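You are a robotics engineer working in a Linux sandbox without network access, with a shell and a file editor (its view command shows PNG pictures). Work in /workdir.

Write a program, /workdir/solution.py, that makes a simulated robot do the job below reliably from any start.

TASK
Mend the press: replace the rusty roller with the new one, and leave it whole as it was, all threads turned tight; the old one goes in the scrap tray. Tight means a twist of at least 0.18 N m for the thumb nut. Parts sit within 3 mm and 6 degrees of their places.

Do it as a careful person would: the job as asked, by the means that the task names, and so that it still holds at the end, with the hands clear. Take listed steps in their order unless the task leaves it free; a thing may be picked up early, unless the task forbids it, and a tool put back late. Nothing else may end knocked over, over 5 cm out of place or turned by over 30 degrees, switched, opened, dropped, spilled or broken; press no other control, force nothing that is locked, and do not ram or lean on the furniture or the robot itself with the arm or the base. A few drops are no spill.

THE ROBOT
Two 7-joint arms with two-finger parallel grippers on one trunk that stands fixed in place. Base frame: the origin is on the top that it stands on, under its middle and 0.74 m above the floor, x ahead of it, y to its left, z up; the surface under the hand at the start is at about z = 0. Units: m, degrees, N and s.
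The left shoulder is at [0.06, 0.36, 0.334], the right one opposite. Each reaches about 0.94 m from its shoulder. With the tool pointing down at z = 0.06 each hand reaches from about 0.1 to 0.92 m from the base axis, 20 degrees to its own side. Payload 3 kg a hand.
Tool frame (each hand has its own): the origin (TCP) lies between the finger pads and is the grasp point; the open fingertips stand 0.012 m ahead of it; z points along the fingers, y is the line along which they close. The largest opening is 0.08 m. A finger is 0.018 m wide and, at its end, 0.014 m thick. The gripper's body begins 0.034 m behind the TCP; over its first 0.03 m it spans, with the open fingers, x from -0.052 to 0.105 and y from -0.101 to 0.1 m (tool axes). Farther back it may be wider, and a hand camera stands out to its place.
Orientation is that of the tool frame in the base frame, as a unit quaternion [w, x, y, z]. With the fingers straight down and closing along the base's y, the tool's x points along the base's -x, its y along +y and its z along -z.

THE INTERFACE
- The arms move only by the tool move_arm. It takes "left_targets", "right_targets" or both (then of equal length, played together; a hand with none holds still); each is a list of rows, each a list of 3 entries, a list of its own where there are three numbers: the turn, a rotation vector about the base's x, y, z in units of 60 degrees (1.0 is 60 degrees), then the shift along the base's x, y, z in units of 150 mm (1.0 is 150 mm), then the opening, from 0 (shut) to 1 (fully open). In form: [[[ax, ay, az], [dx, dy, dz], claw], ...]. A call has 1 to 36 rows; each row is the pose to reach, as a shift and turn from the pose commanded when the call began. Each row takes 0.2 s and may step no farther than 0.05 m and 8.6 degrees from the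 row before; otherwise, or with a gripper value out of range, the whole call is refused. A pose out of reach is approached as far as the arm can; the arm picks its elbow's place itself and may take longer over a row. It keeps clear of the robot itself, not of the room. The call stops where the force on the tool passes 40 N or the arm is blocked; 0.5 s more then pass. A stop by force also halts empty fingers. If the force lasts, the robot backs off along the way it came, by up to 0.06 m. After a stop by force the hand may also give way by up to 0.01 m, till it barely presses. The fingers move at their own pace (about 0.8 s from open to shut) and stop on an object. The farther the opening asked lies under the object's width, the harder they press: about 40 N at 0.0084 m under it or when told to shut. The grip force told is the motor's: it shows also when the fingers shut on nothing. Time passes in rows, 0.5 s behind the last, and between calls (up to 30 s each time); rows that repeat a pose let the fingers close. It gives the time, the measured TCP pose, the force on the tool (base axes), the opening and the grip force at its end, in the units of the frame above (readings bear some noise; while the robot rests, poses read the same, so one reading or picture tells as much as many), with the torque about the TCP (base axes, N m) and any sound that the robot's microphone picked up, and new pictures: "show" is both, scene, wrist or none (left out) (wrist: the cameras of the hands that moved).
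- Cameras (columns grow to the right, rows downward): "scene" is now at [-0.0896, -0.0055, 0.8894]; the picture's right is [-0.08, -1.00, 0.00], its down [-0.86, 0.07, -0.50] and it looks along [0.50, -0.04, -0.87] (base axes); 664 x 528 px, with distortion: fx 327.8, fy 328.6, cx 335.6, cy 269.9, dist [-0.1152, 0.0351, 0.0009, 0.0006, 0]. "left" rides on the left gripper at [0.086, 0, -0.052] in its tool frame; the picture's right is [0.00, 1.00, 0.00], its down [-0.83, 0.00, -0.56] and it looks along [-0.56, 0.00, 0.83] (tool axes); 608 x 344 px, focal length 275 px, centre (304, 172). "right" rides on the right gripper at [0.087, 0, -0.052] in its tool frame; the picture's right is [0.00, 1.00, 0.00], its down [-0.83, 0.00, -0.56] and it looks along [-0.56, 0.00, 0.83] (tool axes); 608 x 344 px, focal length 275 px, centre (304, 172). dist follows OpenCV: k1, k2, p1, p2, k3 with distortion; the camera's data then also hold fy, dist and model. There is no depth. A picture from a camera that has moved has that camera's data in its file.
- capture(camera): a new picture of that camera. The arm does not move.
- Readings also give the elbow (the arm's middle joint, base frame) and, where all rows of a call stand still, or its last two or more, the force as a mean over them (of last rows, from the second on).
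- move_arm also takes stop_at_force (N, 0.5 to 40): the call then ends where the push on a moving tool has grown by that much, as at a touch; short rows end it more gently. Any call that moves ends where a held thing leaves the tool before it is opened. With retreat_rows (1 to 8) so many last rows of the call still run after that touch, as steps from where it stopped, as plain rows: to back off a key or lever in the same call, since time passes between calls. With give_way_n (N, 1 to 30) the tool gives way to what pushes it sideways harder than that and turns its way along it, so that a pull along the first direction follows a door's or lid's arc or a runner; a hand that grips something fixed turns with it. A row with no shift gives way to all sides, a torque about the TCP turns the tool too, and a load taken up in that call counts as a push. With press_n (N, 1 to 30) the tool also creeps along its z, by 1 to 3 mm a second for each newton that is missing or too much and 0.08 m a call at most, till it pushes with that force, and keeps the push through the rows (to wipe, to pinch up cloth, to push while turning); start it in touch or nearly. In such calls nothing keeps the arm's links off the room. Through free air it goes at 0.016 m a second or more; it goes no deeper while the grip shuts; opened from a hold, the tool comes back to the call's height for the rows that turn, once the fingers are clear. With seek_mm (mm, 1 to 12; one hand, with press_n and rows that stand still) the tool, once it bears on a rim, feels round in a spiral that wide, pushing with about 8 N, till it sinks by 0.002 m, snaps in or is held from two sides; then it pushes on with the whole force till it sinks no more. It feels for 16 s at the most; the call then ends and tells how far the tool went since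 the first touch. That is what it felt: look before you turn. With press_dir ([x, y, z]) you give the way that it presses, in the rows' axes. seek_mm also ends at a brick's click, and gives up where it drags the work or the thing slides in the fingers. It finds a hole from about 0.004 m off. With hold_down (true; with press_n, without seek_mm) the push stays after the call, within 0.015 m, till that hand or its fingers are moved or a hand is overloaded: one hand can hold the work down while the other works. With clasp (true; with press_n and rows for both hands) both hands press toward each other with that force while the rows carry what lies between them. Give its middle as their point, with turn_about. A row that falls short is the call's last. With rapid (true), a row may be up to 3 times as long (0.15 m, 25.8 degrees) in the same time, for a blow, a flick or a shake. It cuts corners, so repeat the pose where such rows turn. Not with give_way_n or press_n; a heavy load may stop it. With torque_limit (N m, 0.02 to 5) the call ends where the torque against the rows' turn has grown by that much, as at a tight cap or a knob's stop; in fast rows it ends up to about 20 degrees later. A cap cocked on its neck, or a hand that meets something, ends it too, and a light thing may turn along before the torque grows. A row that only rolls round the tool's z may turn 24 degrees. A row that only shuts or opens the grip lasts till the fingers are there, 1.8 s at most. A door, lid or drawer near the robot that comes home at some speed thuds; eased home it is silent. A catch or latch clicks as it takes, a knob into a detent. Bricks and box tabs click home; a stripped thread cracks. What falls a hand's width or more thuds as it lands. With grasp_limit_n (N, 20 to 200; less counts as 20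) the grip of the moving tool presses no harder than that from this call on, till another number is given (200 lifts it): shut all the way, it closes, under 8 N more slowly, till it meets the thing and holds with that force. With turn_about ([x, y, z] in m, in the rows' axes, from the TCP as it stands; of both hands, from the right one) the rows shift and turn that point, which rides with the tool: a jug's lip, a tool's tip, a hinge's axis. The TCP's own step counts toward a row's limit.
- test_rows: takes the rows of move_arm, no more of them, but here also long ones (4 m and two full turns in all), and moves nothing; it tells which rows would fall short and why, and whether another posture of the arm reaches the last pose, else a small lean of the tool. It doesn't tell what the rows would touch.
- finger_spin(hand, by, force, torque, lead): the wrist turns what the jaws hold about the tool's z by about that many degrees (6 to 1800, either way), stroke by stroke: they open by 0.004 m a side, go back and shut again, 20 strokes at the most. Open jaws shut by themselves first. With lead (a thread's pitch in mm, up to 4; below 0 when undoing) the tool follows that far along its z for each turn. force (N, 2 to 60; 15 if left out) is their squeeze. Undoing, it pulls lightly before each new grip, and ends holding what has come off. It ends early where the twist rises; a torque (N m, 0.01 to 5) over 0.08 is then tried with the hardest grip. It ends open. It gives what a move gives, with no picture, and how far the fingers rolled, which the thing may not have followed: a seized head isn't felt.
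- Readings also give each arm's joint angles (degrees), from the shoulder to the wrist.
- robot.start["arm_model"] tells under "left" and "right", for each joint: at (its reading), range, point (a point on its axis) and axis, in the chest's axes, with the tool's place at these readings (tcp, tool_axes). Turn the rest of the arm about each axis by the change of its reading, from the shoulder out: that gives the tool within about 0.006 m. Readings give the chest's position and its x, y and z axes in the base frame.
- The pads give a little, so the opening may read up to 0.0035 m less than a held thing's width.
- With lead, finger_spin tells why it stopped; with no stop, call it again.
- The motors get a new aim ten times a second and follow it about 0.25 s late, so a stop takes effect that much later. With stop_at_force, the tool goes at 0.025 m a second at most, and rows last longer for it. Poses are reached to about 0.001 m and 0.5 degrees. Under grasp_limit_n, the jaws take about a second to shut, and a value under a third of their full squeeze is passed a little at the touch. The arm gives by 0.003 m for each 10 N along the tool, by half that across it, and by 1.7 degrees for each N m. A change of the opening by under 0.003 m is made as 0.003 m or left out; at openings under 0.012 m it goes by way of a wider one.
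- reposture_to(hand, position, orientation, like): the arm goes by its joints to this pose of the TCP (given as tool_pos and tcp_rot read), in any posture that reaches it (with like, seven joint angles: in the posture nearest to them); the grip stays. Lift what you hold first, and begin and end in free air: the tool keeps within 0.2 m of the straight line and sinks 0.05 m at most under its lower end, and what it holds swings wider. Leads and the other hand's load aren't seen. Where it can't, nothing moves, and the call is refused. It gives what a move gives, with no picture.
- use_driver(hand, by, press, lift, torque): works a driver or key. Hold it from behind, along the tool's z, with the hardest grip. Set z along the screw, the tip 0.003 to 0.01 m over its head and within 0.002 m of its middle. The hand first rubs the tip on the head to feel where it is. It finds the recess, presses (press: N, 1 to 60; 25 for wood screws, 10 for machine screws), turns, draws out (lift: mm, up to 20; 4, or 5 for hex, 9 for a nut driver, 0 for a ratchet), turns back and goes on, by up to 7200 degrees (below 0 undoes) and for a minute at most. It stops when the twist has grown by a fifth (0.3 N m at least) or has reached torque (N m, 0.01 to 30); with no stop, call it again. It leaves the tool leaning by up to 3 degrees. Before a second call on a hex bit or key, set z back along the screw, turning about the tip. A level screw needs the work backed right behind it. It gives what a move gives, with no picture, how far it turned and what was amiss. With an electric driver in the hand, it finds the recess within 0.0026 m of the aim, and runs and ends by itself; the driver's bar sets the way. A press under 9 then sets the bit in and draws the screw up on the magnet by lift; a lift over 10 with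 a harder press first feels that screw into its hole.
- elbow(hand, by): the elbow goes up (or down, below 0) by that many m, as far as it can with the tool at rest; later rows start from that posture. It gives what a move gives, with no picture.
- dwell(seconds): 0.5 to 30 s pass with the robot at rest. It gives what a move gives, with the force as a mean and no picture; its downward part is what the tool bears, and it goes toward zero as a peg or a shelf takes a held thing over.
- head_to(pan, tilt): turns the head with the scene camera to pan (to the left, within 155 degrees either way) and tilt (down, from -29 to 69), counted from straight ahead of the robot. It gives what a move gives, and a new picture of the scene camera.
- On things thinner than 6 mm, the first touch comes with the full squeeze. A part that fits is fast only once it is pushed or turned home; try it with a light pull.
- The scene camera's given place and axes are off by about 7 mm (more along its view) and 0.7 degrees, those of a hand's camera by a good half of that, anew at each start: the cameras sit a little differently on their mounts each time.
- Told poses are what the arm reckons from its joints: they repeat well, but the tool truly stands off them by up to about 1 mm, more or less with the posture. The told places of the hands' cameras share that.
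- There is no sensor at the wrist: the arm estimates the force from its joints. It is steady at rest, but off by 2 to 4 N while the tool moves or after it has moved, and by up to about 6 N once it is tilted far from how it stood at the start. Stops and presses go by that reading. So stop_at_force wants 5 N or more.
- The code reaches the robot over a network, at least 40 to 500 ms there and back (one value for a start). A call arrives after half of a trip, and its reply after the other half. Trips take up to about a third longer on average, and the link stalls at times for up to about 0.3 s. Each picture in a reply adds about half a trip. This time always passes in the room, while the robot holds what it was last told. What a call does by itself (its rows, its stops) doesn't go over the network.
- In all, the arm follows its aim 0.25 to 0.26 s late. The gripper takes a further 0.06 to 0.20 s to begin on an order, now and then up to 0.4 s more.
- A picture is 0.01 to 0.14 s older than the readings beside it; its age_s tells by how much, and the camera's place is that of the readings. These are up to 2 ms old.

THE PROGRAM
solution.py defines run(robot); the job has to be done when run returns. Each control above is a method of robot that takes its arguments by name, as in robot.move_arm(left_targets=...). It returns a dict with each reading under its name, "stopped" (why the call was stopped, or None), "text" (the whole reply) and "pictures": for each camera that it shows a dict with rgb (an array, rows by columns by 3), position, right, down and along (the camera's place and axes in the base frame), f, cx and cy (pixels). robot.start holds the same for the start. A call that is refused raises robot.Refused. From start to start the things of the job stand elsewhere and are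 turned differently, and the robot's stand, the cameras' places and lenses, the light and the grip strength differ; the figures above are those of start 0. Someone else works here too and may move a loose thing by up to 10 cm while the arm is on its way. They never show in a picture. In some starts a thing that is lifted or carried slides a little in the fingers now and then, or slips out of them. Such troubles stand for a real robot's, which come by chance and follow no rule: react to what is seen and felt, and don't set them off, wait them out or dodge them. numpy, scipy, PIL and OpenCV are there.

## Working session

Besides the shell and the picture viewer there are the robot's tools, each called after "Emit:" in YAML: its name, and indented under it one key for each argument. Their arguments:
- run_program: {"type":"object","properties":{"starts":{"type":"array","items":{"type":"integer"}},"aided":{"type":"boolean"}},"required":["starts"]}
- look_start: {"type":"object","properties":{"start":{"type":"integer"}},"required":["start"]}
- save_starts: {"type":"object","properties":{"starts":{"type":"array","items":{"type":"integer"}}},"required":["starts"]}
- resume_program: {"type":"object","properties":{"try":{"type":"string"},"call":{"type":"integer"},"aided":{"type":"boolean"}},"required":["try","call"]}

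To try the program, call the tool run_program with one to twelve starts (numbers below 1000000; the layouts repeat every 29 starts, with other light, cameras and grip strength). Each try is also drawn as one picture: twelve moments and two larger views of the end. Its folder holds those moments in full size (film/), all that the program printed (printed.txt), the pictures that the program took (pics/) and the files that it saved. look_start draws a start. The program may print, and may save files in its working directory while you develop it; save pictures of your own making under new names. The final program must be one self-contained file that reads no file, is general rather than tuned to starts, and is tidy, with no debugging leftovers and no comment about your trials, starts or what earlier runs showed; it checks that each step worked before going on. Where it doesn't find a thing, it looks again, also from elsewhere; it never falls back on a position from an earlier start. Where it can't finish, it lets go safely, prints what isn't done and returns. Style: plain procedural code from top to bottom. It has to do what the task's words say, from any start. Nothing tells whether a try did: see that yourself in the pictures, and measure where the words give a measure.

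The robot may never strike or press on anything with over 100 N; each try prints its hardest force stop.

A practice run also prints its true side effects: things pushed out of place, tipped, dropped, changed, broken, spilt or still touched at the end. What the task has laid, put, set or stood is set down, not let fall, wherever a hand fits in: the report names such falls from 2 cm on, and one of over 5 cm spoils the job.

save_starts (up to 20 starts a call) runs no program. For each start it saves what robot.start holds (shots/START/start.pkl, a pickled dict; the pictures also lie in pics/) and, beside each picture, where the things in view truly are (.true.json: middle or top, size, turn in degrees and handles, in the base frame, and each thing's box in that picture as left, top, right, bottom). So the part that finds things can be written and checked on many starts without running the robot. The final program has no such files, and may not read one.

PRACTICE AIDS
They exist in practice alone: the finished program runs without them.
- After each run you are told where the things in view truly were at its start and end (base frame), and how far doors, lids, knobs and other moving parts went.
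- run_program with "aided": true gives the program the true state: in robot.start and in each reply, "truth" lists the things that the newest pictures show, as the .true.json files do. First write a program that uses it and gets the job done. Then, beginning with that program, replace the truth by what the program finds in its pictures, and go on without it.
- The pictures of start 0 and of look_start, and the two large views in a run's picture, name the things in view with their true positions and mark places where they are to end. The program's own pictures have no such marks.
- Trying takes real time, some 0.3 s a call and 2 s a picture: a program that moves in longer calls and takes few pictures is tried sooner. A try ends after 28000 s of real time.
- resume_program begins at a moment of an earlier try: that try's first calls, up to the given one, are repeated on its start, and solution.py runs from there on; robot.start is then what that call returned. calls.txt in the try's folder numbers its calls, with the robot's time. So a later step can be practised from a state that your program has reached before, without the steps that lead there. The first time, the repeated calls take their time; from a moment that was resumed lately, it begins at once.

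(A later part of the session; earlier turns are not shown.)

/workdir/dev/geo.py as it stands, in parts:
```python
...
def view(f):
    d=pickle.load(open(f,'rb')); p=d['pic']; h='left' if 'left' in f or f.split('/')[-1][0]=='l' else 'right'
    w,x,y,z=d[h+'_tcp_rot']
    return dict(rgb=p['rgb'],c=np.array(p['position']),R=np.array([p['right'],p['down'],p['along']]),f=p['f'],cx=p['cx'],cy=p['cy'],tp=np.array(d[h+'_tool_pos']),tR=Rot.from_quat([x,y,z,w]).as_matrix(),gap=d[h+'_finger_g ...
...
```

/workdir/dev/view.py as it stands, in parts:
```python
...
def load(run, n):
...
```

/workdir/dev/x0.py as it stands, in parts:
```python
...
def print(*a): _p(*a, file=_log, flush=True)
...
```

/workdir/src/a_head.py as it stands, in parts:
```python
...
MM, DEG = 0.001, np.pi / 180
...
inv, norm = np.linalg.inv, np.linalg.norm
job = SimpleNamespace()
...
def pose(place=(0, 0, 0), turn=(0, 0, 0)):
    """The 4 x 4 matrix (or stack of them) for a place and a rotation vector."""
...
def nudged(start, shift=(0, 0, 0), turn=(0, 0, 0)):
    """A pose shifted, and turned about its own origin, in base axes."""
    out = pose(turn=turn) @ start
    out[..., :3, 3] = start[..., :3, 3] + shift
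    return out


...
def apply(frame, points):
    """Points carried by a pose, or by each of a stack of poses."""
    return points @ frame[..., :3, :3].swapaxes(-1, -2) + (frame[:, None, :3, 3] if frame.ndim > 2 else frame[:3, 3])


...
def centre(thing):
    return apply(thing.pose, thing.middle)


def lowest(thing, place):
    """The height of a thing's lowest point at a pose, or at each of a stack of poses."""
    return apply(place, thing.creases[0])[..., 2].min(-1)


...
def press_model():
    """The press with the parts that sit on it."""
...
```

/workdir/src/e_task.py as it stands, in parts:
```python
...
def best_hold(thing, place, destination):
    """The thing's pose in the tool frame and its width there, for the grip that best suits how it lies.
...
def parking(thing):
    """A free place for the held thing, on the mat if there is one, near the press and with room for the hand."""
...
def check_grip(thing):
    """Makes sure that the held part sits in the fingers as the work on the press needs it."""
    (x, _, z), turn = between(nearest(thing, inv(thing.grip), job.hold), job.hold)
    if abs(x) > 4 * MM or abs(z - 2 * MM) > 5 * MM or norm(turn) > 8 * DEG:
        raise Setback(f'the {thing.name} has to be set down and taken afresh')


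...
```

```bash
cd /workdir && cat src/e_task.py
```

```text
# ---------------------------------------------------------------- taking and putting

def best_hold(thing, place, destination):
    """The thing's pose in the tool frame and its width there, for the grip that best suits how it lies.

    A part that is not upright is pinched at a lean from which the hand can turn it most of the way back.
    """
    turns = pose(turn=np.arange(0, 360, 15 if thing.round_about == 2 else 180)[:, None] * DEG * Z)
    kinds, leans = [(turns @ thing.grip, thing.width, np.zeros(len(turns)))], np.arange(-168, 192, 3) * DEG
    for height, jaws, width in () if thing.seated else thing.pinches:
        grips = aim(height * Z, jaws, leans) @ pose(-7 * MM * Z)
        clear = [not within(thing.solids, apply(grip, hand_points(width + GAPE)), MM).any() for grip in grips]
        left_over = abs(leans - np.clip(leans, -24 * DEG, 46 * DEG))[clear]
        kinds.append(((turns[:, None] @ grips[clear]).reshape(-1, 4, 4), width, np.tile(3 + 3 * left_over, len(turns))))
    heights, options = skyline(thing), []
    for grips, width, costs in kinds:
        tools = place @ grips
        grips, costs, tools = (each[tools[:, 2, 2] < -0.55] for each in (grips, costs, tools))
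        costs = costs + (twist(tools) / (130 * DEG)) ** 4 + job.setbacks * job.random.random(len(costs)) / 2
        for margin in () if thing.seated else (1, 3):
            depth = clash(tools, width + GAPE, cv2.dilate(heights, np.ones((margin, margin))))
            costs += (10 * ramp(depth, -MM, 0.02) ** 0.5 + 200 * np.maximum(depth, 0)) / margin ** 2
        if destination is not None and thing.round_about != 2:
            costs += (twist(destination @ grips) / (150 * DEG)) ** 4 * (width == thing.width)
        options += [(cost, grip, width) for cost, grip in zip(costs, grips)]
    for _, grip, width in sorted(options, key=lambda option: option[0])[:25]:
        hover = place @ grip @ pose(-HOVER * Z)
        if clash(hover[None], width + GAPE, heights)[0] < 0 and reachable(place @ grip):
            return inv(grip), width
    job.cramped = True
    raise Setback(f'the hand cannot get at the {thing.name}')


def lift(height):
    """Raises the hand straight up, giving way where it binds."""
    level = job.tool[2, 3] + height
    for _ in range(4):
        aside = (measured()[:3, 3] - job.tool[:3, 3]) * (1, 1, 0)
        if not touch(aside + (level - job.tool[2, 3]) * Z, 14, 4.5 * MM):
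            return
    raise Setback('the hand is caught')


def back_off():
    """Takes the empty fingers far enough from a thing to see it."""
    lift(HOVER / 2)
    line(nudged(job.tool, HOVER / 2 * Z))


def miss(thing, words):
    back_off()
    thing.lost = True
    raise Setback(words)


def reach_for(thing, destination):
    """Hovers over a part till it is seen to lie still, and lowers the open fingers round it."""
    for _ in range(5):
        if thing.lost:
            find(thing)
        place = job.press.pose @ thing.seat if thing.seated else thing.pose
        if use_hand_for(place[:3, 3], job.press.pose[:3, 3]):
            check_on(job.press)
        hold, width = best_hold(thing, place, destination)
        travel(place @ inv(hold) @ pose(-HOVER * Z), width + GAPE)
        if still_there(job.press if thing.seated else thing, look()):
            break
    else:
        raise Setback(f'the {thing.name} does not lie still')
    if thing.seated:
        set_seated(thing, False)
    tool = thing.pose @ inv(hold)
    line(tool @ pose((0.01 - HOVER) * Z))
    for _ in range(3):
        touch(tool[:3, 3] - job.tool[:3, 3], 8, 4.5 * MM)
        if norm(job.tool[:3, 3] - tool[:3, 3]) < 3 * MM:
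            return hold, width
    miss(thing, f'the fingers met something on their way to the {thing.name}')


def on_stud(thing):
    """Whether the thing is a thumb nut that sits on its stud."""
    x, y, z = thing.pose[:3, 3] - (job.press.pose @ thing.seat)[:3, 3]
    return thing.entry > 0 and np.hypot(x, y) < 4 * MM and z < thing.rim - 2 * MM


def unscrew(nut):
    stopped = ''
    for _ in range(6):
        stopped = stopped or spin(nut, -720, force=30, torque=0.6)
    if 'come off' not in stopped:
        miss(nut, f'the {nut.name} does not come off')


def take(thing, destination=None):
    """Grips a part, unscrews it if need be, and lifts it clear."""
    hold, width = reach_for(thing, destination)
    if on_stud(thing):
        unscrew(thing)
    set_jaws(0)
    if abs(reading('finger_gap') - width) > 4 * MM:
        set_jaws(width + GAPE)
        miss(thing, f'the fingers did not get the {thing.name}')
    job.held, job.hold, job.span = thing, hold, reading('finger_gap')
    lift(thing.rim + 5 * MM)
    check_hold(look())


def release():
    job.held = None
    set_jaws(job.span + 9 * MM)
    back_off()


def set_down(place):
    """Lowers the held thing to a place till it bears, and lets go."""
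    thing = job.held
    travel(nudged(place @ inv(job.hold), 0.03 * Z))
    check_hold(look())
    line(nudged(place @ inv(job.hold), 0.025 * Z))
    for _ in range(2):
        touch((place[2, 3] - thing.pose[2, 3] - 8 * MM) * Z)
        if thing.pose[2, 3] > place[2, 3] + 3 * MM:
            check_hold(look())
        if thing.pose[2, 3] < place[2, 3] + 4 * MM:
            thing.pose = nudged(place, (thing.pose[:3, 3] - place[:3, 3]) * (1, 1, 0))
            release()
            return
    job.bare &= norm(job.cells[..., :2] - place[:2, 3], axis=2) > 0.03
    lift(0.02)
    raise Setback(f'something lies under the {thing.name}')


def stance(thing):
    """The tool pose that holds the thing as upright as the hand can on level ground, its middle at the origin."""
    lean = np.arctan2(job.hold[0, 2], -job.hold[2, 2])
    pitches = np.r_[lean, np.arange(-30, 80) * DEG]
    tools = aim(0 * Z, 0, pitches)
    ground = lowest(thing, tools @ job.hold)
    room = apply(tools, hand_points(job.span))[..., 2].min(1) - ground
    k = np.argmax(np.cos(pitches - lean) + 200 * np.minimum(room - 1.5 * MM, 0))
    return nudged(tools[k], -apply(tools[k] @ job.hold, thing.middle) * (1, 1, 0) - ground[k] * Z)


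def parking(thing):
    """A free place for the held thing, on the mat if there is one, near the press and with room for the hand."""
    unused, heights = tops(thing) == -np.inf, cv2.dilate(skyline(thing), np.ones((5, 5)))
    turned = pose(turn=np.arange(4)[:, None] * 90 * DEG * Z) @ nudged(job.press.pose, -job.press.pose[:3, 3])
    turned = turned @ stance(thing)
    footprint = np.mgrid[-1:1:5j, -1:1:9j, -1:1:2j].reshape(3, -1).T * thing.half + thing.middle
    for ground in (job.bare, job.open & ~job.mat):
        room = depth_in(ground & unused)
        spots = (job.cells + job.floor[..., None] * Z)[::2, ::2][room[::2, ::2] > thing.half.min()]
        spots = spots[in_range(spots, job.hand)]
        tools = (pose(spots)[:, None] @ turned).reshape(-1, 4, 4)
        clearance = on_map(room, apply(tools @ job.hold, footprint)).min(1)
        merit = np.minimum(clearance, 0.028) - 0.04 * norm(tools[:, :2, 3] - job.press.pose[:2, 3], axis=1)
        merit -= 0.01 * (twist(tools) / (130 * DEG)) ** 4
        free = np.flatnonzero((clearance > CELL) & (abs(twist(tools)) < 140 * DEG))
        free = free[clash(tools[free], job.span + GAPE, heights) < 2 * MM]
        for k in free[np.argsort(-merit[free])][:400:20]:
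            if reachable(tools[k]):
                return tools[k] @ job.hold
    job.cramped = True
    raise Setback(f'there is no free place for the {thing.name}')


def park():
    """Sets the held thing down in a free place. If it is not upright there, it tips over by itself."""
    thing = job.held
    set_down(parking(thing))
    thing.lost = thing.pose[2, 2] < np.cos(8 * DEG) and thing.round_about != 1
    if not thing.lost:
        still_there(thing, look())


def sink(thing, level):
    """Lowers the held part till it bears, going along with what guides it. Gives its height over the level."""
    aside, height = 0 * Z, thing.pose[2, 3] - level
    for _ in range(5):
        if not touch(aside - (height + 9 * MM) * Z):
            lift(thing.rim + 0.012)
            raise Setback(f'the {thing.name} found nothing to rest on')
        before, height = height, thing.pose[2, 3] - level
        if height > 2.5 * MM:
            check_hold(look(), ignore=2 * MM)
            height = thing.pose[2, 3] - level
        if height < 2.5 * MM or height > before - MM or thing.rim - 6 * MM < height + thing.entry < thing.rim + 2 * MM:
            break
        aside = 1.5 * (measured()[:3, 3] - job.tool[:3, 3]) * (1, 1, 0)
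    return height


def check_grip(thing):
    """Makes sure that the held part sits in the fingers as the work on the press needs it."""
    (x, _, z), turn = between(nearest(thing, inv(thing.grip), job.hold), job.hold)
    if abs(x) > 4 * MM or abs(z - 2 * MM) > 5 * MM or norm(turn) > 8 * DEG:
        raise Setback(f'the {thing.name} has to be set down and taken afresh')


def line_up(thing):
    """Brings the held part over its seat, measures both again where they can be seen, and gives the seat."""
    check_grip(thing)
    for _ in range(4):
        seat = job.press.pose @ thing.seat
        if thing.entry or abs(twist(seat @ inv(job.hold))) > 150 * DEG:
            yaw = easy_yaw(seat[:3, 3]) + (BACKSWING if thing.entry else 0)
            seat = nearest(thing, seat, aim(seat[:3, 3], yaw) @ job.hold)
        clear = centre(job.press)[2] + job.press.half[2] + thing.half[2] - thing.middle[2] + 0.012
        travel(nudged(seat @ inv(job.hold), (clear - seat[2, 3]) * Z))
        view, before = look(), job.press.pose
        check_hold(view)
        check_grip(thing)
        hides_press = thing.half[0] > 0.02
        if hides_press or still_there(job.press, view):
            return job.press.pose @ inv(before) @ seat
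    raise Setback('the press does not stand still')


def insert(thing):
    """Feels the held part into its seat. Each miss makes the offsets near it less likely."""
    lever = thing.half[1]
    for _ in range(2):
        seat = line_up(thing)
        scale = job.random.choice([1, 1, 2], (600, 1))
        offsets = job.random.normal(size=(600, 3)) * scale * (MM, MM, 0.4 * DEG * lever)
        offsets[0], belief = 0, np.ones(600)
        catches = np.exp(-(norm(offsets[:, None] - offsets, axis=2) / MM) ** 2)
        for attempt in range(14):
            x, y, turn = offsets[(catches @ belief).argmax() if attempt else 0]
            over = nudged(seat, (x, y, thing.rim + 3 * MM), turn / lever * Z) @ inv(job.hold)
            line(raised(over, job.tool[2, 3]))
            height = sink(thing, seat[2, 3] + thing.entry)
            if height < 2.5 * MM:
                return
            shift, turn = between(seat, thing.pose)
            belief *= 1 - 0.85 * np.exp(-(norm(offsets - (*shift[:2], turn[2] * lever), axis=1) / MM) ** 2)
            lift(max(2 * MM, thing.rim + 3 * MM - thing.entry - height))
    raise Setback(f'the {thing.name} does not go in')


def tighten(nut):
    """Screws the held nut down till the twist rises, and checks that it has come down on the plate."""
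    job.held = None
    seat, height = job.press.pose @ nut.seat, nut.entry
    for _ in range(6):
        stopped = spin(nut, 720, torque=TIGHT)
        nut.pose = nudged(seat, max(0, height - 2 * MM) * Z)
        place = job.tool[:3, 3] * (1, 1, 0) + (nut.pose @ nut.grip)[2, 3] * Z
        line(aim(place, easy_yaw(place) + BACKSWING))
        settle([look()], nut, np.array([0.7 * MM, 0.7 * MM, 2 * MM, 0, 0, 0]))
        height = nut.pose[2, 3] - seat[2, 3]
        if stopped:
            break
    if 'torque asked' not in stopped or height > 2 * MM:
        miss(nut, f'the {nut.name} did not screw down')
    back_off()


# ---------------------------------------------------------------- the steps of the job

def take_off(thing):
    take(thing)
    park()


def in_tray(thing):
    return (abs(apply(inv(job.tray.pose), centre(thing)) - job.tray.middle) < (0.03, 0.04, 0.015)).all()


def scrap(thing):
    take(thing, nearest(job.tray, job.tray.pose, job.press.pose))
    for _ in range(4):
        bed = nearest(thing, job.tray.pose @ pose(0.02 * Z), aim(0 * Z, easy_yaw(centre(job.tray))) @ job.hold)
        travel(nudged(bed @ inv(job.hold), (HOVER + 0.04) * Z) @ pose(0.03 * X))
        if still_there(job.tray, look()):
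            break
    else:
        raise Setback('the scrap tray does not stand still')
    set_down(nearest(thing, job.tray.pose @ pose(0.02 * Z), bed))
    still_there(thing, look())
    if not in_tray(thing):
        raise Setback(f'the {thing.name} is not in the scrap tray')


def confirm_scrapped(thing):
    if not check_on(thing):
        check_on(job.tray)
    if not in_tray(thing):
        scrap(thing)


def put_on(thing):
    take(thing, job.press.pose @ thing.seat)
    insert(thing)
    if thing.entry:
        tighten(thing)
    else:
        release()
    view, thing.pose = look(), job.press.pose @ thing.seat
    quality = settle([view], thing, FREE / 3)
    if quality < 0.3 or apart(thing, job.press.pose @ thing.seat, thing.pose) > 5 * MM:
        thing.lost = True
        raise Setback(f'the {thing.name} is not seen in its seat')
    set_seated(thing, True)
    still_there(job.press, view)


def insist(step, thing):
    """Does a step. After a setback, it puts down what it holds, looks round again and begins anew."""
    for job.setbacks in range(9):
        try:
            unwind()
            if job.held:
                park()
            if thing.lost:
                find(thing)
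            if job.setbacks:
                check_on(job.press)
            return step(thing)
        except Setback as setback:
            print(f'Trying again: {setback}.')
    raise GiveUp(f'the {thing.name} cannot be dealt with')


def let_go():
    """Sets down what the hand holds, in a free place if there is one, and takes the hand away."""
    for attempt in range(5):
        with suppress(Setback):
            if job.held and attempt < 3:
                unwind()
                park()
            while job.held:
                level = job.tool[2, 3]
                if not touch(-level * Z, 10) or job.tool[2, 3] > level - 2 * MM:
                    release()
            if attempt:
                unwind()
            return rest()
    print('Not done: the hand could not be taken clear.')


def set_up(robot):
    job.robot, job.reply, job.held, job.random = robot, robot.start, None, np.random.default_rng(0)
    job.mounts = {hand: np.eye(4) for hand in SIDES}
    job.arms, job.cramped, job.setbacks = robot.start['arm_model'], False, 0
    make_things()
    blank_map()


def steps():
    out = [(take_off, thing, f'take off the {thing.name}') for thing in [job.cover, *job.nuts, job.plate, *job.blocks]]
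    out.append((scrap, job.old, 'put the rusty roller in the scrap tray'))
    out += [(put_on, thing, f'put on the {thing.name}')
            for thing in [job.new, *job.blocks[::-1], job.plate, *job.nuts[::-1], job.cover]]
    return out + [(confirm_scrapped, job.old, 'see that the rusty roller lies in the scrap tray')]


def run(robot):
    set_up(robot)
    left = steps()
    try:
        for hand in ('left', 'right'):
            take_hand(hand)
            rest()
        survey()
        while left:
            insist(*left[0][:2])
            left.pop(0)
        print('The press is mended.')
    except (Setback, GiveUp) as reason:
        print(f'Stopping: {reason}. Not done: {"; ".join(words for _, _, words in left)}.')
    let_go()
```

```bash
cd /workdir && cat dev/view.py && cat dev/build.py && cat dev/trace.py && cat dev/drop.py && ls runs | tail -30 && nproc
```

```text
"""offline: load(run, call) gives the view and restores the state at that picture"""
import pickle, glob, json, sys
for f in sorted(glob.glob('/workdir/src/*.py')): exec(open(f).read())
from PIL import Image
job.random = np.random.default_rng(0); make_things(); blank_map()
def states(run):
    f = open('/workdir/runs/%s/states.pkl' % run, 'rb'); out = {}
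    while True:
        try: s = pickle.load(f)
        except EOFError: return out
        out[s['n']] = s
def by(name): return [t for t in [job.press, job.tray, *job.parts] if name in t.name][0]
def load(run, n):
    S = states(run); s = S[n]
    files = sorted((f[:-4] for f in glob.glob('/workdir/runs/%s/pics/*.png' % run) if 'scene' not in f), key=lambda f: int(f.split('/')[-1].split('_')[0]))
    eye = apply(s['tool'], np.array([.0865, 0, -.052])); k = list(S).index(n); files = [f for f in files if not f.split('/')[-1].startswith('000')]
    f = min((f for f in files[max(0, k - 1):k + 4]), key=lambda f: norm(json.load(open(f + '.json'))['position'] - eye) + 1e-3 * abs(files.index(f) - k))
    p = json.load(open(f + '.json')); p['rgb'] = np.array(Image.open(f + '.png').convert('RGB'))
    job.mounts, job.hand, job.hold = s['mounts'], s['hand'], s['hold']; job.held = s['held'] and by(s['held'])
    for t in [job.press, job.tray, *job.parts]: t.pose, t.seated = s['things'][t.name]
    vars(job.press).update(vars(press_model()), pose=job.press.pose)
    v = make_view(p, s['hand'], s['tool'], s['gap']); v.rgb, v.truth, v.tool, v.n = p['rgb'], s['truth'], s['tool'], n
    return v
def checkpoint(run, k):
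    vars(job).update(pickle.load(open('/workdir/runs/%s/ck%02d.pkl' % (run, k), 'rb'))[2])
def fmt(T): return '[%.1f %.1f %.1f|' % tuple(T[:3, 3] * 1000) + '%.1f %.1f %.1f]' % tuple(Rotation.from_matrix(T[:3, :3]).as_euler('ZYX', degrees=True))
def draw(v, things=None, sc=1, crop=False):
    im = cv2.resize(v.rgb, None, fx=sc, fy=sc, interpolation=cv2.INTER_CUBIC); P = []
    for t in known() if things is None else things:
        e = find_edges(v, t, 3)
        if e is None: continue
        P.append(e.pixels)
        for u, w, o in zip(e.pixels, e.weight, e.offset):
            c = tuple(((u + .5) * sc - .5).round().astype(int)); cv2.circle(im, c, int(sc > 1), (0, 255, 0) if w > .3 and abs(o) < 1 else (255, 0, 255), -1)
    if crop and P:
        uv = np.vstack(P); a = np.maximum(uv.min(0) - 15, 0).astype(int); b = (uv.max(0) + 15).astype(int)
        im = np.ascontiguousarray(im[a[1] * sc:b[1] * sc, a[0] * sc:b[0] * sc])
    cv2.putText(im, str(v.n), (3, 14), 0, .5, (255, 255, 0)); return im
def sheet(ims, out='/workdir/v/m.png', width=1850):
    rows = []; cur = []; x = 0
    for a in ims:
        if x + a.shape[1] > width and cur: rows.append(cur); cur = []; x = 0
        cur.append(a); x += a.shape[1] + 4
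    rows.append(cur)
    W = np.zeros((sum(max(a.shape[0] for a in r) + 4 for r in rows), max(sum(a.shape[1] + 4 for a in r) for r in rows), 3), np.uint8); y = 0
    for r in rows:
        x = 0
        for a in r: W[y:y + a.shape[0], x:x + a.shape[1]] = a; x += a.shape[1] + 4
        y += max(a.shape[0] for a in r) + 4
    Image.fromarray(W).save(out)
def mapimg():
    h = np.clip(skyline() / 0.27 * 255, 0, 255).astype(np.uint8); im = np.dstack([h, h, h]); im[job.bare] = (0, 0, 120); im[job.open & ~job.bare, 1] += 60
    return np.ascontiguousarray(im[::-1, ::-1])
if __name__ == '__main__':
    run = sys.argv[1]; ns = [int(a) for a in sys.argv[2:]] or list(states(run))
    sheet([draw(load(run, n)) for n in ns])
"""build.py [final] [stop=N] [resume=runs/x/ckNN.pkl] [fault=file]"""
import sys, glob, pickle
o = dict(a.split('=') if '=' in a else (a, 1) for a in sys.argv[1:])
s = ''.join(open(f).read() for f in sorted(glob.glob('/workdir/src/*.py')))
if 'final' not in o:
    s += open('/workdir/dev/trace.py').read()
    r = o.get('resume') and '/workdir/' + o['resume']
    s += '_STOP = %s; _RESUME = %r; _FAULT = None\n' % (o.get('stop', 99), r)
    if r: print('resume at call', pickle.load(open(r, 'rb'))[0])
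    if 'fault' in o: s += open('/workdir/dev/' + o['fault']).read()
open('/workdir/solution.py', 'w').write(s); compile(s, 'solution.py', 'exec'); print(len(s.split('\n')), 'lines')


# ================================================================ DEV ONLY
import pickle as _pickle, time as _time, traceback as _tb, os as _os
_log = open('log.txt', 'w'); _states = open('states.pkl', 'wb'); _D = SimpleNamespace(depth=0, n=0, truth=None, looks=0, t0=_time.time(), step=-1)
def L(*a): print(f"{job.reply['time']:7.1f} #{_D.n:<4d}" + '  ' * _D.depth, *a, file=_log, flush=True)
def fmt(T):
    if T is None: return 'None'
    return '[%.1f %.1f %.1f|' % tuple(T[:3, 3] * 1000) + '%.1f %.1f %.1f]' % tuple(Rotation.from_matrix(T[:3, :3]).as_euler('ZYX', degrees=True))
_N = {'cover': 'top cover', 'plate': 'top plate', 'nut': 'thumb nut', 'block': 'bearing block', 'tray': 'scrap tray', 'press': 'die press frame'}
def err(t):
    if not _D.truth or t.pose is None: return ''
    name = _N.get(t.name.split()[-1], t.name); mine = apply(t.pose, Z * .072) if t is job.press else centre(t)
    c = [x for x in _D.truth if x['name'] == name and 'centre' in x]
    if not c: return 'T?'
    x = min(c, key=lambda x: norm(x['centre'] - mine))
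    return 'err(%.1f %.1f %.1f) yaw%.0f tilt%.0f/%.0f' % (*((mine - x['centre']) * 1000), x['yaw'], x.get('tilt', 0), np.degrees(np.arccos(np.clip(t.pose[2, 2], -1, 1))))
class _Robot:
    def __init__(s, r): s.r, s.Refused, s.start = r, r.Refused, r.start
    def __getattr__(s, name):
        def f(**kw):
            _D.n += 1
            out = (name == 'move_arm' and _FAULT and _FAULT(s.r, kw)) or getattr(s.r, name)(**kw)
            if name == 'reposture_to': L('reposture', job.reply[job.hand + '_joint angles'], out[job.hand + '_joint angles'], out['stopped'])
            if name == 'capture':
                _D.truth = out.get('truth'); _D.looks += 1
                _pickle.dump(dict(n=_D.n, hand=job.hand, tool=measured(), gap=reading('finger_gap'), mounts=dict(job.mounts), truth=_D.truth, held=job.held and job.held.name,
                                  hold=getattr(job, 'hold', None), things={t.name: (t.pose, t.seated) for t in [job.press, job.tray, *job.parts]}), _states); _states.flush()
            elif name == 'test_rows':
                if 'short' in out['text']: L('test:', out['text'][:200])
            elif name == 'finger_spin': L('spin', kw['by'], out['stopped'], out[job.hand + '_tool_pos'], out[job.hand + '_joint angles'], [l for l in out['text'].split('\n') if 'rolled' in l])
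            elif 'short' in out['text'] or (out['stopped'] and 'as much as' not in out['stopped']):
                L('!!', name, out['stopped'], [l[:200] for l in out['text'].split('\n') if 'short' in l], out[job.hand + '_joint angles'])
            if 'heard' in out.get('text', '') or 'sound' in out.get('text', ''): L('SOUND', [l for l in out['text'].split('\n') if 'heard' in l or 'sound' in l])
            return out
        return f
def _wrap(name, after=None, head=False):
    f = globals()[name]
    def g(*a, **k):
        if head: L(name, *[x.name if hasattr(x, 'solids') else getattr(x, '__name__', '') for x in a])
        _D.depth += head
        try: r = f(*a, **k)
        except (Setback, GiveUp) as e:
            if not hasattr(e, 'told'): L('XX', type(e).__name__, e); e.told = 1
            raise
        finally: _D.depth -= head
        if after: after(r, *a, **k)
        return r
    globals()[name] = g
_q = []
_wrap('settle', lambda r, *a: _q.append(r))
def _qs(n=4):
    s = ' '.join('%.2f' % x for x in _q[:n]); _q.clear(); return s
_wrap('look', lambda r: _q.clear())
_wrap('calibrate', lambda r, p: L('->', bool(r), job.hand, fmt(job.press.pose), err(job.press), 'mount', fmt(job.mounts[job.hand]), r and ['%.2f' % agreement([v], job.press) for v in r]), True)
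_wrap('still_there', lambda r, t, v: L('there', t.name, r, fmt(t.pose), err(t), _qs()))
_wrap('check_hold', lambda r, v, **k: L('hold', fmt(job.hold), err(job.held), _qs()))
_wrap('find', lambda r, t: L('->', fmt(t.pose), err(t)), True)
_wrap('sink', lambda r, t, l: L('sink %.1f' % (r * 1000), fmt(t.pose), reading('wrist_force')))
_wrap('best_hold', lambda r, t, p, d: L('grip', fmt(inv(r[0])), r[1], 'tool', fmt(p @ inv(r[0]))))
_wrap('parking', lambda r, t: L('parking', fmt(r)))
_wrap('set_jaws', lambda r, o: L('jaws', reading('finger_gap'), fmt(measured()), reading('wrist_force'), reading('joint angles')))
_wrap('survey', lambda r: L('tray', fmt(job.tray.pose), err(job.tray), 'new', fmt(job.new.pose), err(job.new)), True)
_search = search
def search(views, thing, guesses, slack, tries=5):
    r = _search(views, thing, guesses, slack, tries)
    if tries > 5: L('search', thing.name, len(views), '%.2f' % r, fmt(thing.pose), err(thing))
    return r
_set_seated = set_seated
def set_seated(t, s):
    if s: L('seated', t.name, fmt(inv(job.press.pose @ t.seat) @ t.pose), err(t), _qs())
    _set_seated(t, s)
_insist = insist
def insist(step, thing):
    _D.step += 1
    _pickle.dump((_D.n, _D.step, {k: v for k, v in vars(job).items() if k not in ('robot', 'reply')}), open('ck%02d.pkl' % _D.step, 'wb'))
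    L('=====', _D.step, step.__name__, thing.name, 'real %.0f' % (_time.time() - _D.t0))
    if _D.step >= _STOP: raise GiveUp('dev stop')
    _insist(step, thing)
_run = run
def run(robot):
    global set_up, survey, steps, rest
    robot = _Robot(robot)
    if _RESUME:
        _D.n, k, state = _pickle.load(open(_RESUME, 'rb')); _D.step = k - 1
        def set_up(robot): vars(job).update(state); job.robot, job.reply = robot, robot.start
        _steps, _rest, _take = steps, rest, take_hand
        def steps(): return _steps()[k:]
        def rest(): pass
        def survey():
            globals()['rest'] = _rest; vars(job).update(state)
    try: _run(robot)
    except Exception: print(_tb.format_exc())
    L('END real %.0f looks %d' % (_time.time() - _D.t0, _D.looks))
_frng = np.random.default_rng(int(_time.time() * 1e3 + _os.getpid()) % 2**31); _F = SimpleNamespace(held=None, left=None)
def _FAULT(robot, kw):
    key = job.hand + '_targets'
    if job.held is not _F.held:
        _F.held = job.held
        _F.left = int(_frng.uniform(3, 45)) if job.held and job.setbacks == 0 and _frng.random() < _P else None
    if _F.left is None or not job.held: return None
    rows = kw[key]
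    if len(rows) <= _F.left: _F.left -= len(rows); return None
    k = max(0, _F.left - 1); _F.left = None
    rows = [[a, b, c if i < k else min(1, (job.span + .012) / .08)] for i, (a, b, c) in enumerate(rows[:k + 3])]
    robot.move_arm(**{**kw, key: rows}); _D.n += 1
    out = robot.move_arm(**{key: [[[0, 0, 0], [0, 0, 0], 0]] * 4})
    out['stopped'] = 'injected: the held thing left the tool'; L('*** injected', job.held.name, out[job.hand + '_tool_pos'])
    return out
_P = 0.5
004_start0
005_start0
006_start0
007_start0
008_start0
009_start0
010_start1
010_start2
010_start3
010_start4
010_start5
010_start6
011_start0
012_start0
013_start0
014_start0
015_start1
016_start0
016_start1
016_start4
017_start0
017_start1
018_start20
018_start21
018_start22
018_start23
018_start24
018_start25
018_start26
018_start27
2
```

```bash
cd /workdir/dev && cat > t_hold.py <<'EOF'
import view, time, pickle
from view import *
view.reachable = lambda g: True
st = pickle.load(open('/workdir/shots/0/start.pkl','rb'))
old = pickle.load(open('/workdir/runs/018_start21/ck06.pkl','rb'))[2]
for k in ('bare','open','mat','floor','clutter','mounts'): setattr(job,k,old[k])
job.reply=st; job.arms=st['arm_model']; job.hand='right'; job.setbacks=0; job.held=None; job.cramped=False
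for t,o in zip(job.parts,old['parts']): t.pose,t.seated=o.pose,o.seated
job.tray.pose=old['tray'].pose; job.press.pose=old['press'].pose; vars(job.press).update(vars(press_model()),pose=job.press.pose)
for t in [job.cover, job.plate, job.nuts[0], job.blocks[0], job.new]:
    p0=t.pose
    for nm,turn in (('up',0*X),('x90',90*DEG*X),('y90',90*DEG*Y),('180',180*DEG*X),('y30',30*DEG*Y),('x30',30*DEG*X)):
        P=p0@pose(turn=turn); P=nudged(P,(centre(SimpleNamespace(pose=p0,middle=t.middle))-apply(P,t.middle))); P=nudged(P,(job.press.pose[2,3]-lowest(t,P))*Z); t.pose=P
        t0=time.time()
        try:
            h,w=best_hold(t,P,job.press.pose@t.seat)
            tool=P@inv(h); job.held,job.hold,job.span=t,h,w
            try: check_grip(t); ok='ok'
            except Setback: ok='regrip'
            Q=parking(t)
            print('%-20s %-4s w%.0f tooltilt %.0f z %.0f %s -> parked tilt %.0f tooltilt %.0f  %.1fs'%(t.name,nm,w*1e3,np.degrees(np.arccos(-tool[2,2])),tool[2,3]*1e3,ok,np.degrees(np.arccos(np.clip(Q[2,2],-1,1))),np.degrees(np.arccos(np.clip(-(Q@inv(h))[2,2],-1,1))),time.time()-t0))
        except Setback as e: print(t.name,nm,'XX',e)
        job.held=None
    t.pose=p0
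EOF
python3 t_hold.py
```

```text
Traceback (most recent call last):
  File "/workdir/dev/t_hold.py", line 6, in <module>
    for k in ('bare','open','mat','floor','clutter','mounts'): setattr(job,k,old[k])
                                                                             ~~~^^^
KeyError: 'mat'
```

```bash
cd /workdir/dev && sed -i "s/for k in ('bare','open','mat','floor','clutter','mounts'): setattr(job,k,old\[k\])/for k in ('bare','open','floor','clutter','mounts'): setattr(job,k,old[k])\njob.mat=job.floor==job.floor.max()/" t_hold.py && python3 t_hold.py
```

```text
cover                up   w14 tooltilt 0 z 55 ok -> parked tilt 0 tooltilt 0  0.3s
cover x90 XX the hand cannot get at the cover
cover y90 XX the hand cannot get at the cover
cover 180 XX the hand cannot get at the cover
cover                y30  w14 tooltilt 30 z 68 ok -> parked tilt 0 tooltilt 0  0.3s
cover                x30  w14 tooltilt 30 z 88 ok -> parked tilt 0 tooltilt 0  0.2s
top plate            up   w14 tooltilt 0 z 31 ok -> parked tilt 0 tooltilt 0  0.3s
top plate x90 XX there is no free place for the top plate
top plate y90 XX the hand cannot get at the top plate
top plate            180  w64 tooltilt 21 z 38 regrip -> parked tilt 80 tooltilt 79  0.2s
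top plate            y30  w14 tooltilt 30 z 44 ok -> parked tilt 0 tooltilt 0  0.2s
top plate            x30  w14 tooltilt 30 z 64 ok -> parked tilt 0 tooltilt 0  0.2s
right thumb nut      up   w27 tooltilt 0 z 25 ok -> parked tilt 0 tooltilt 0  0.3s
right thumb nut      x90  w27 tooltilt 21 z 29 regrip -> parked tilt 22 tooltilt 47  0.3s
right thumb nut      y90  w27 tooltilt 30 z 29 regrip -> parked tilt 45 tooltilt 48  0.3s
right thumb nut      180  w27 tooltilt 0 z 22 regrip -> parked tilt 131 tooltilt 49  0.3s
right thumb nut      y30  w27 tooltilt 30 z 27 ok -> parked tilt 0 tooltilt 0  0.3s
right thumb nut      x30  w27 tooltilt 13 z 28 regrip -> parked tilt 0 tooltilt 18  0.3s
right bearing block  up   w21 tooltilt 0 z 32 ok -> parked tilt 0 tooltilt 0  0.3s
right bearing block  x90  w24 tooltilt 0 z 27 regrip -> parked tilt 41 tooltilt 49  0.3s
right bearing block  y90  w21 tooltilt 24 z 28 regrip -> parked tilt 18 tooltilt 48  0.2s
right bearing block  180  w21 tooltilt 18 z 26 regrip -> parked tilt 113 tooltilt 49  0.3s
right bearing block  y30  w21 tooltilt 30 z 33 ok -> parked tilt 0 tooltilt 0  0.3s
right bearing block  x30  w24 tooltilt 0 z 31 regrip -> parked tilt 0 tooltilt 30  0.3s
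new roller           up   w32 tooltilt 0 z 28 ok -> parked tilt 0 tooltilt 0  0.2s
new roller x90 XX the hand cannot get at the new roller
new roller y90 XX the hand cannot get at the new roller
new roller 180 XX the hand cannot get at the new roller
new roller           y30  w32 tooltilt 30 z 28 ok -> parked tilt 0 tooltilt 0  0.2s
new roller           x30  w32 tooltilt 30 z 53 ok -> parked tilt 0 tooltilt 0  0.2s
```

```bash
cd /workdir && python3 dev/build.py
```

```text
1462 lines
```

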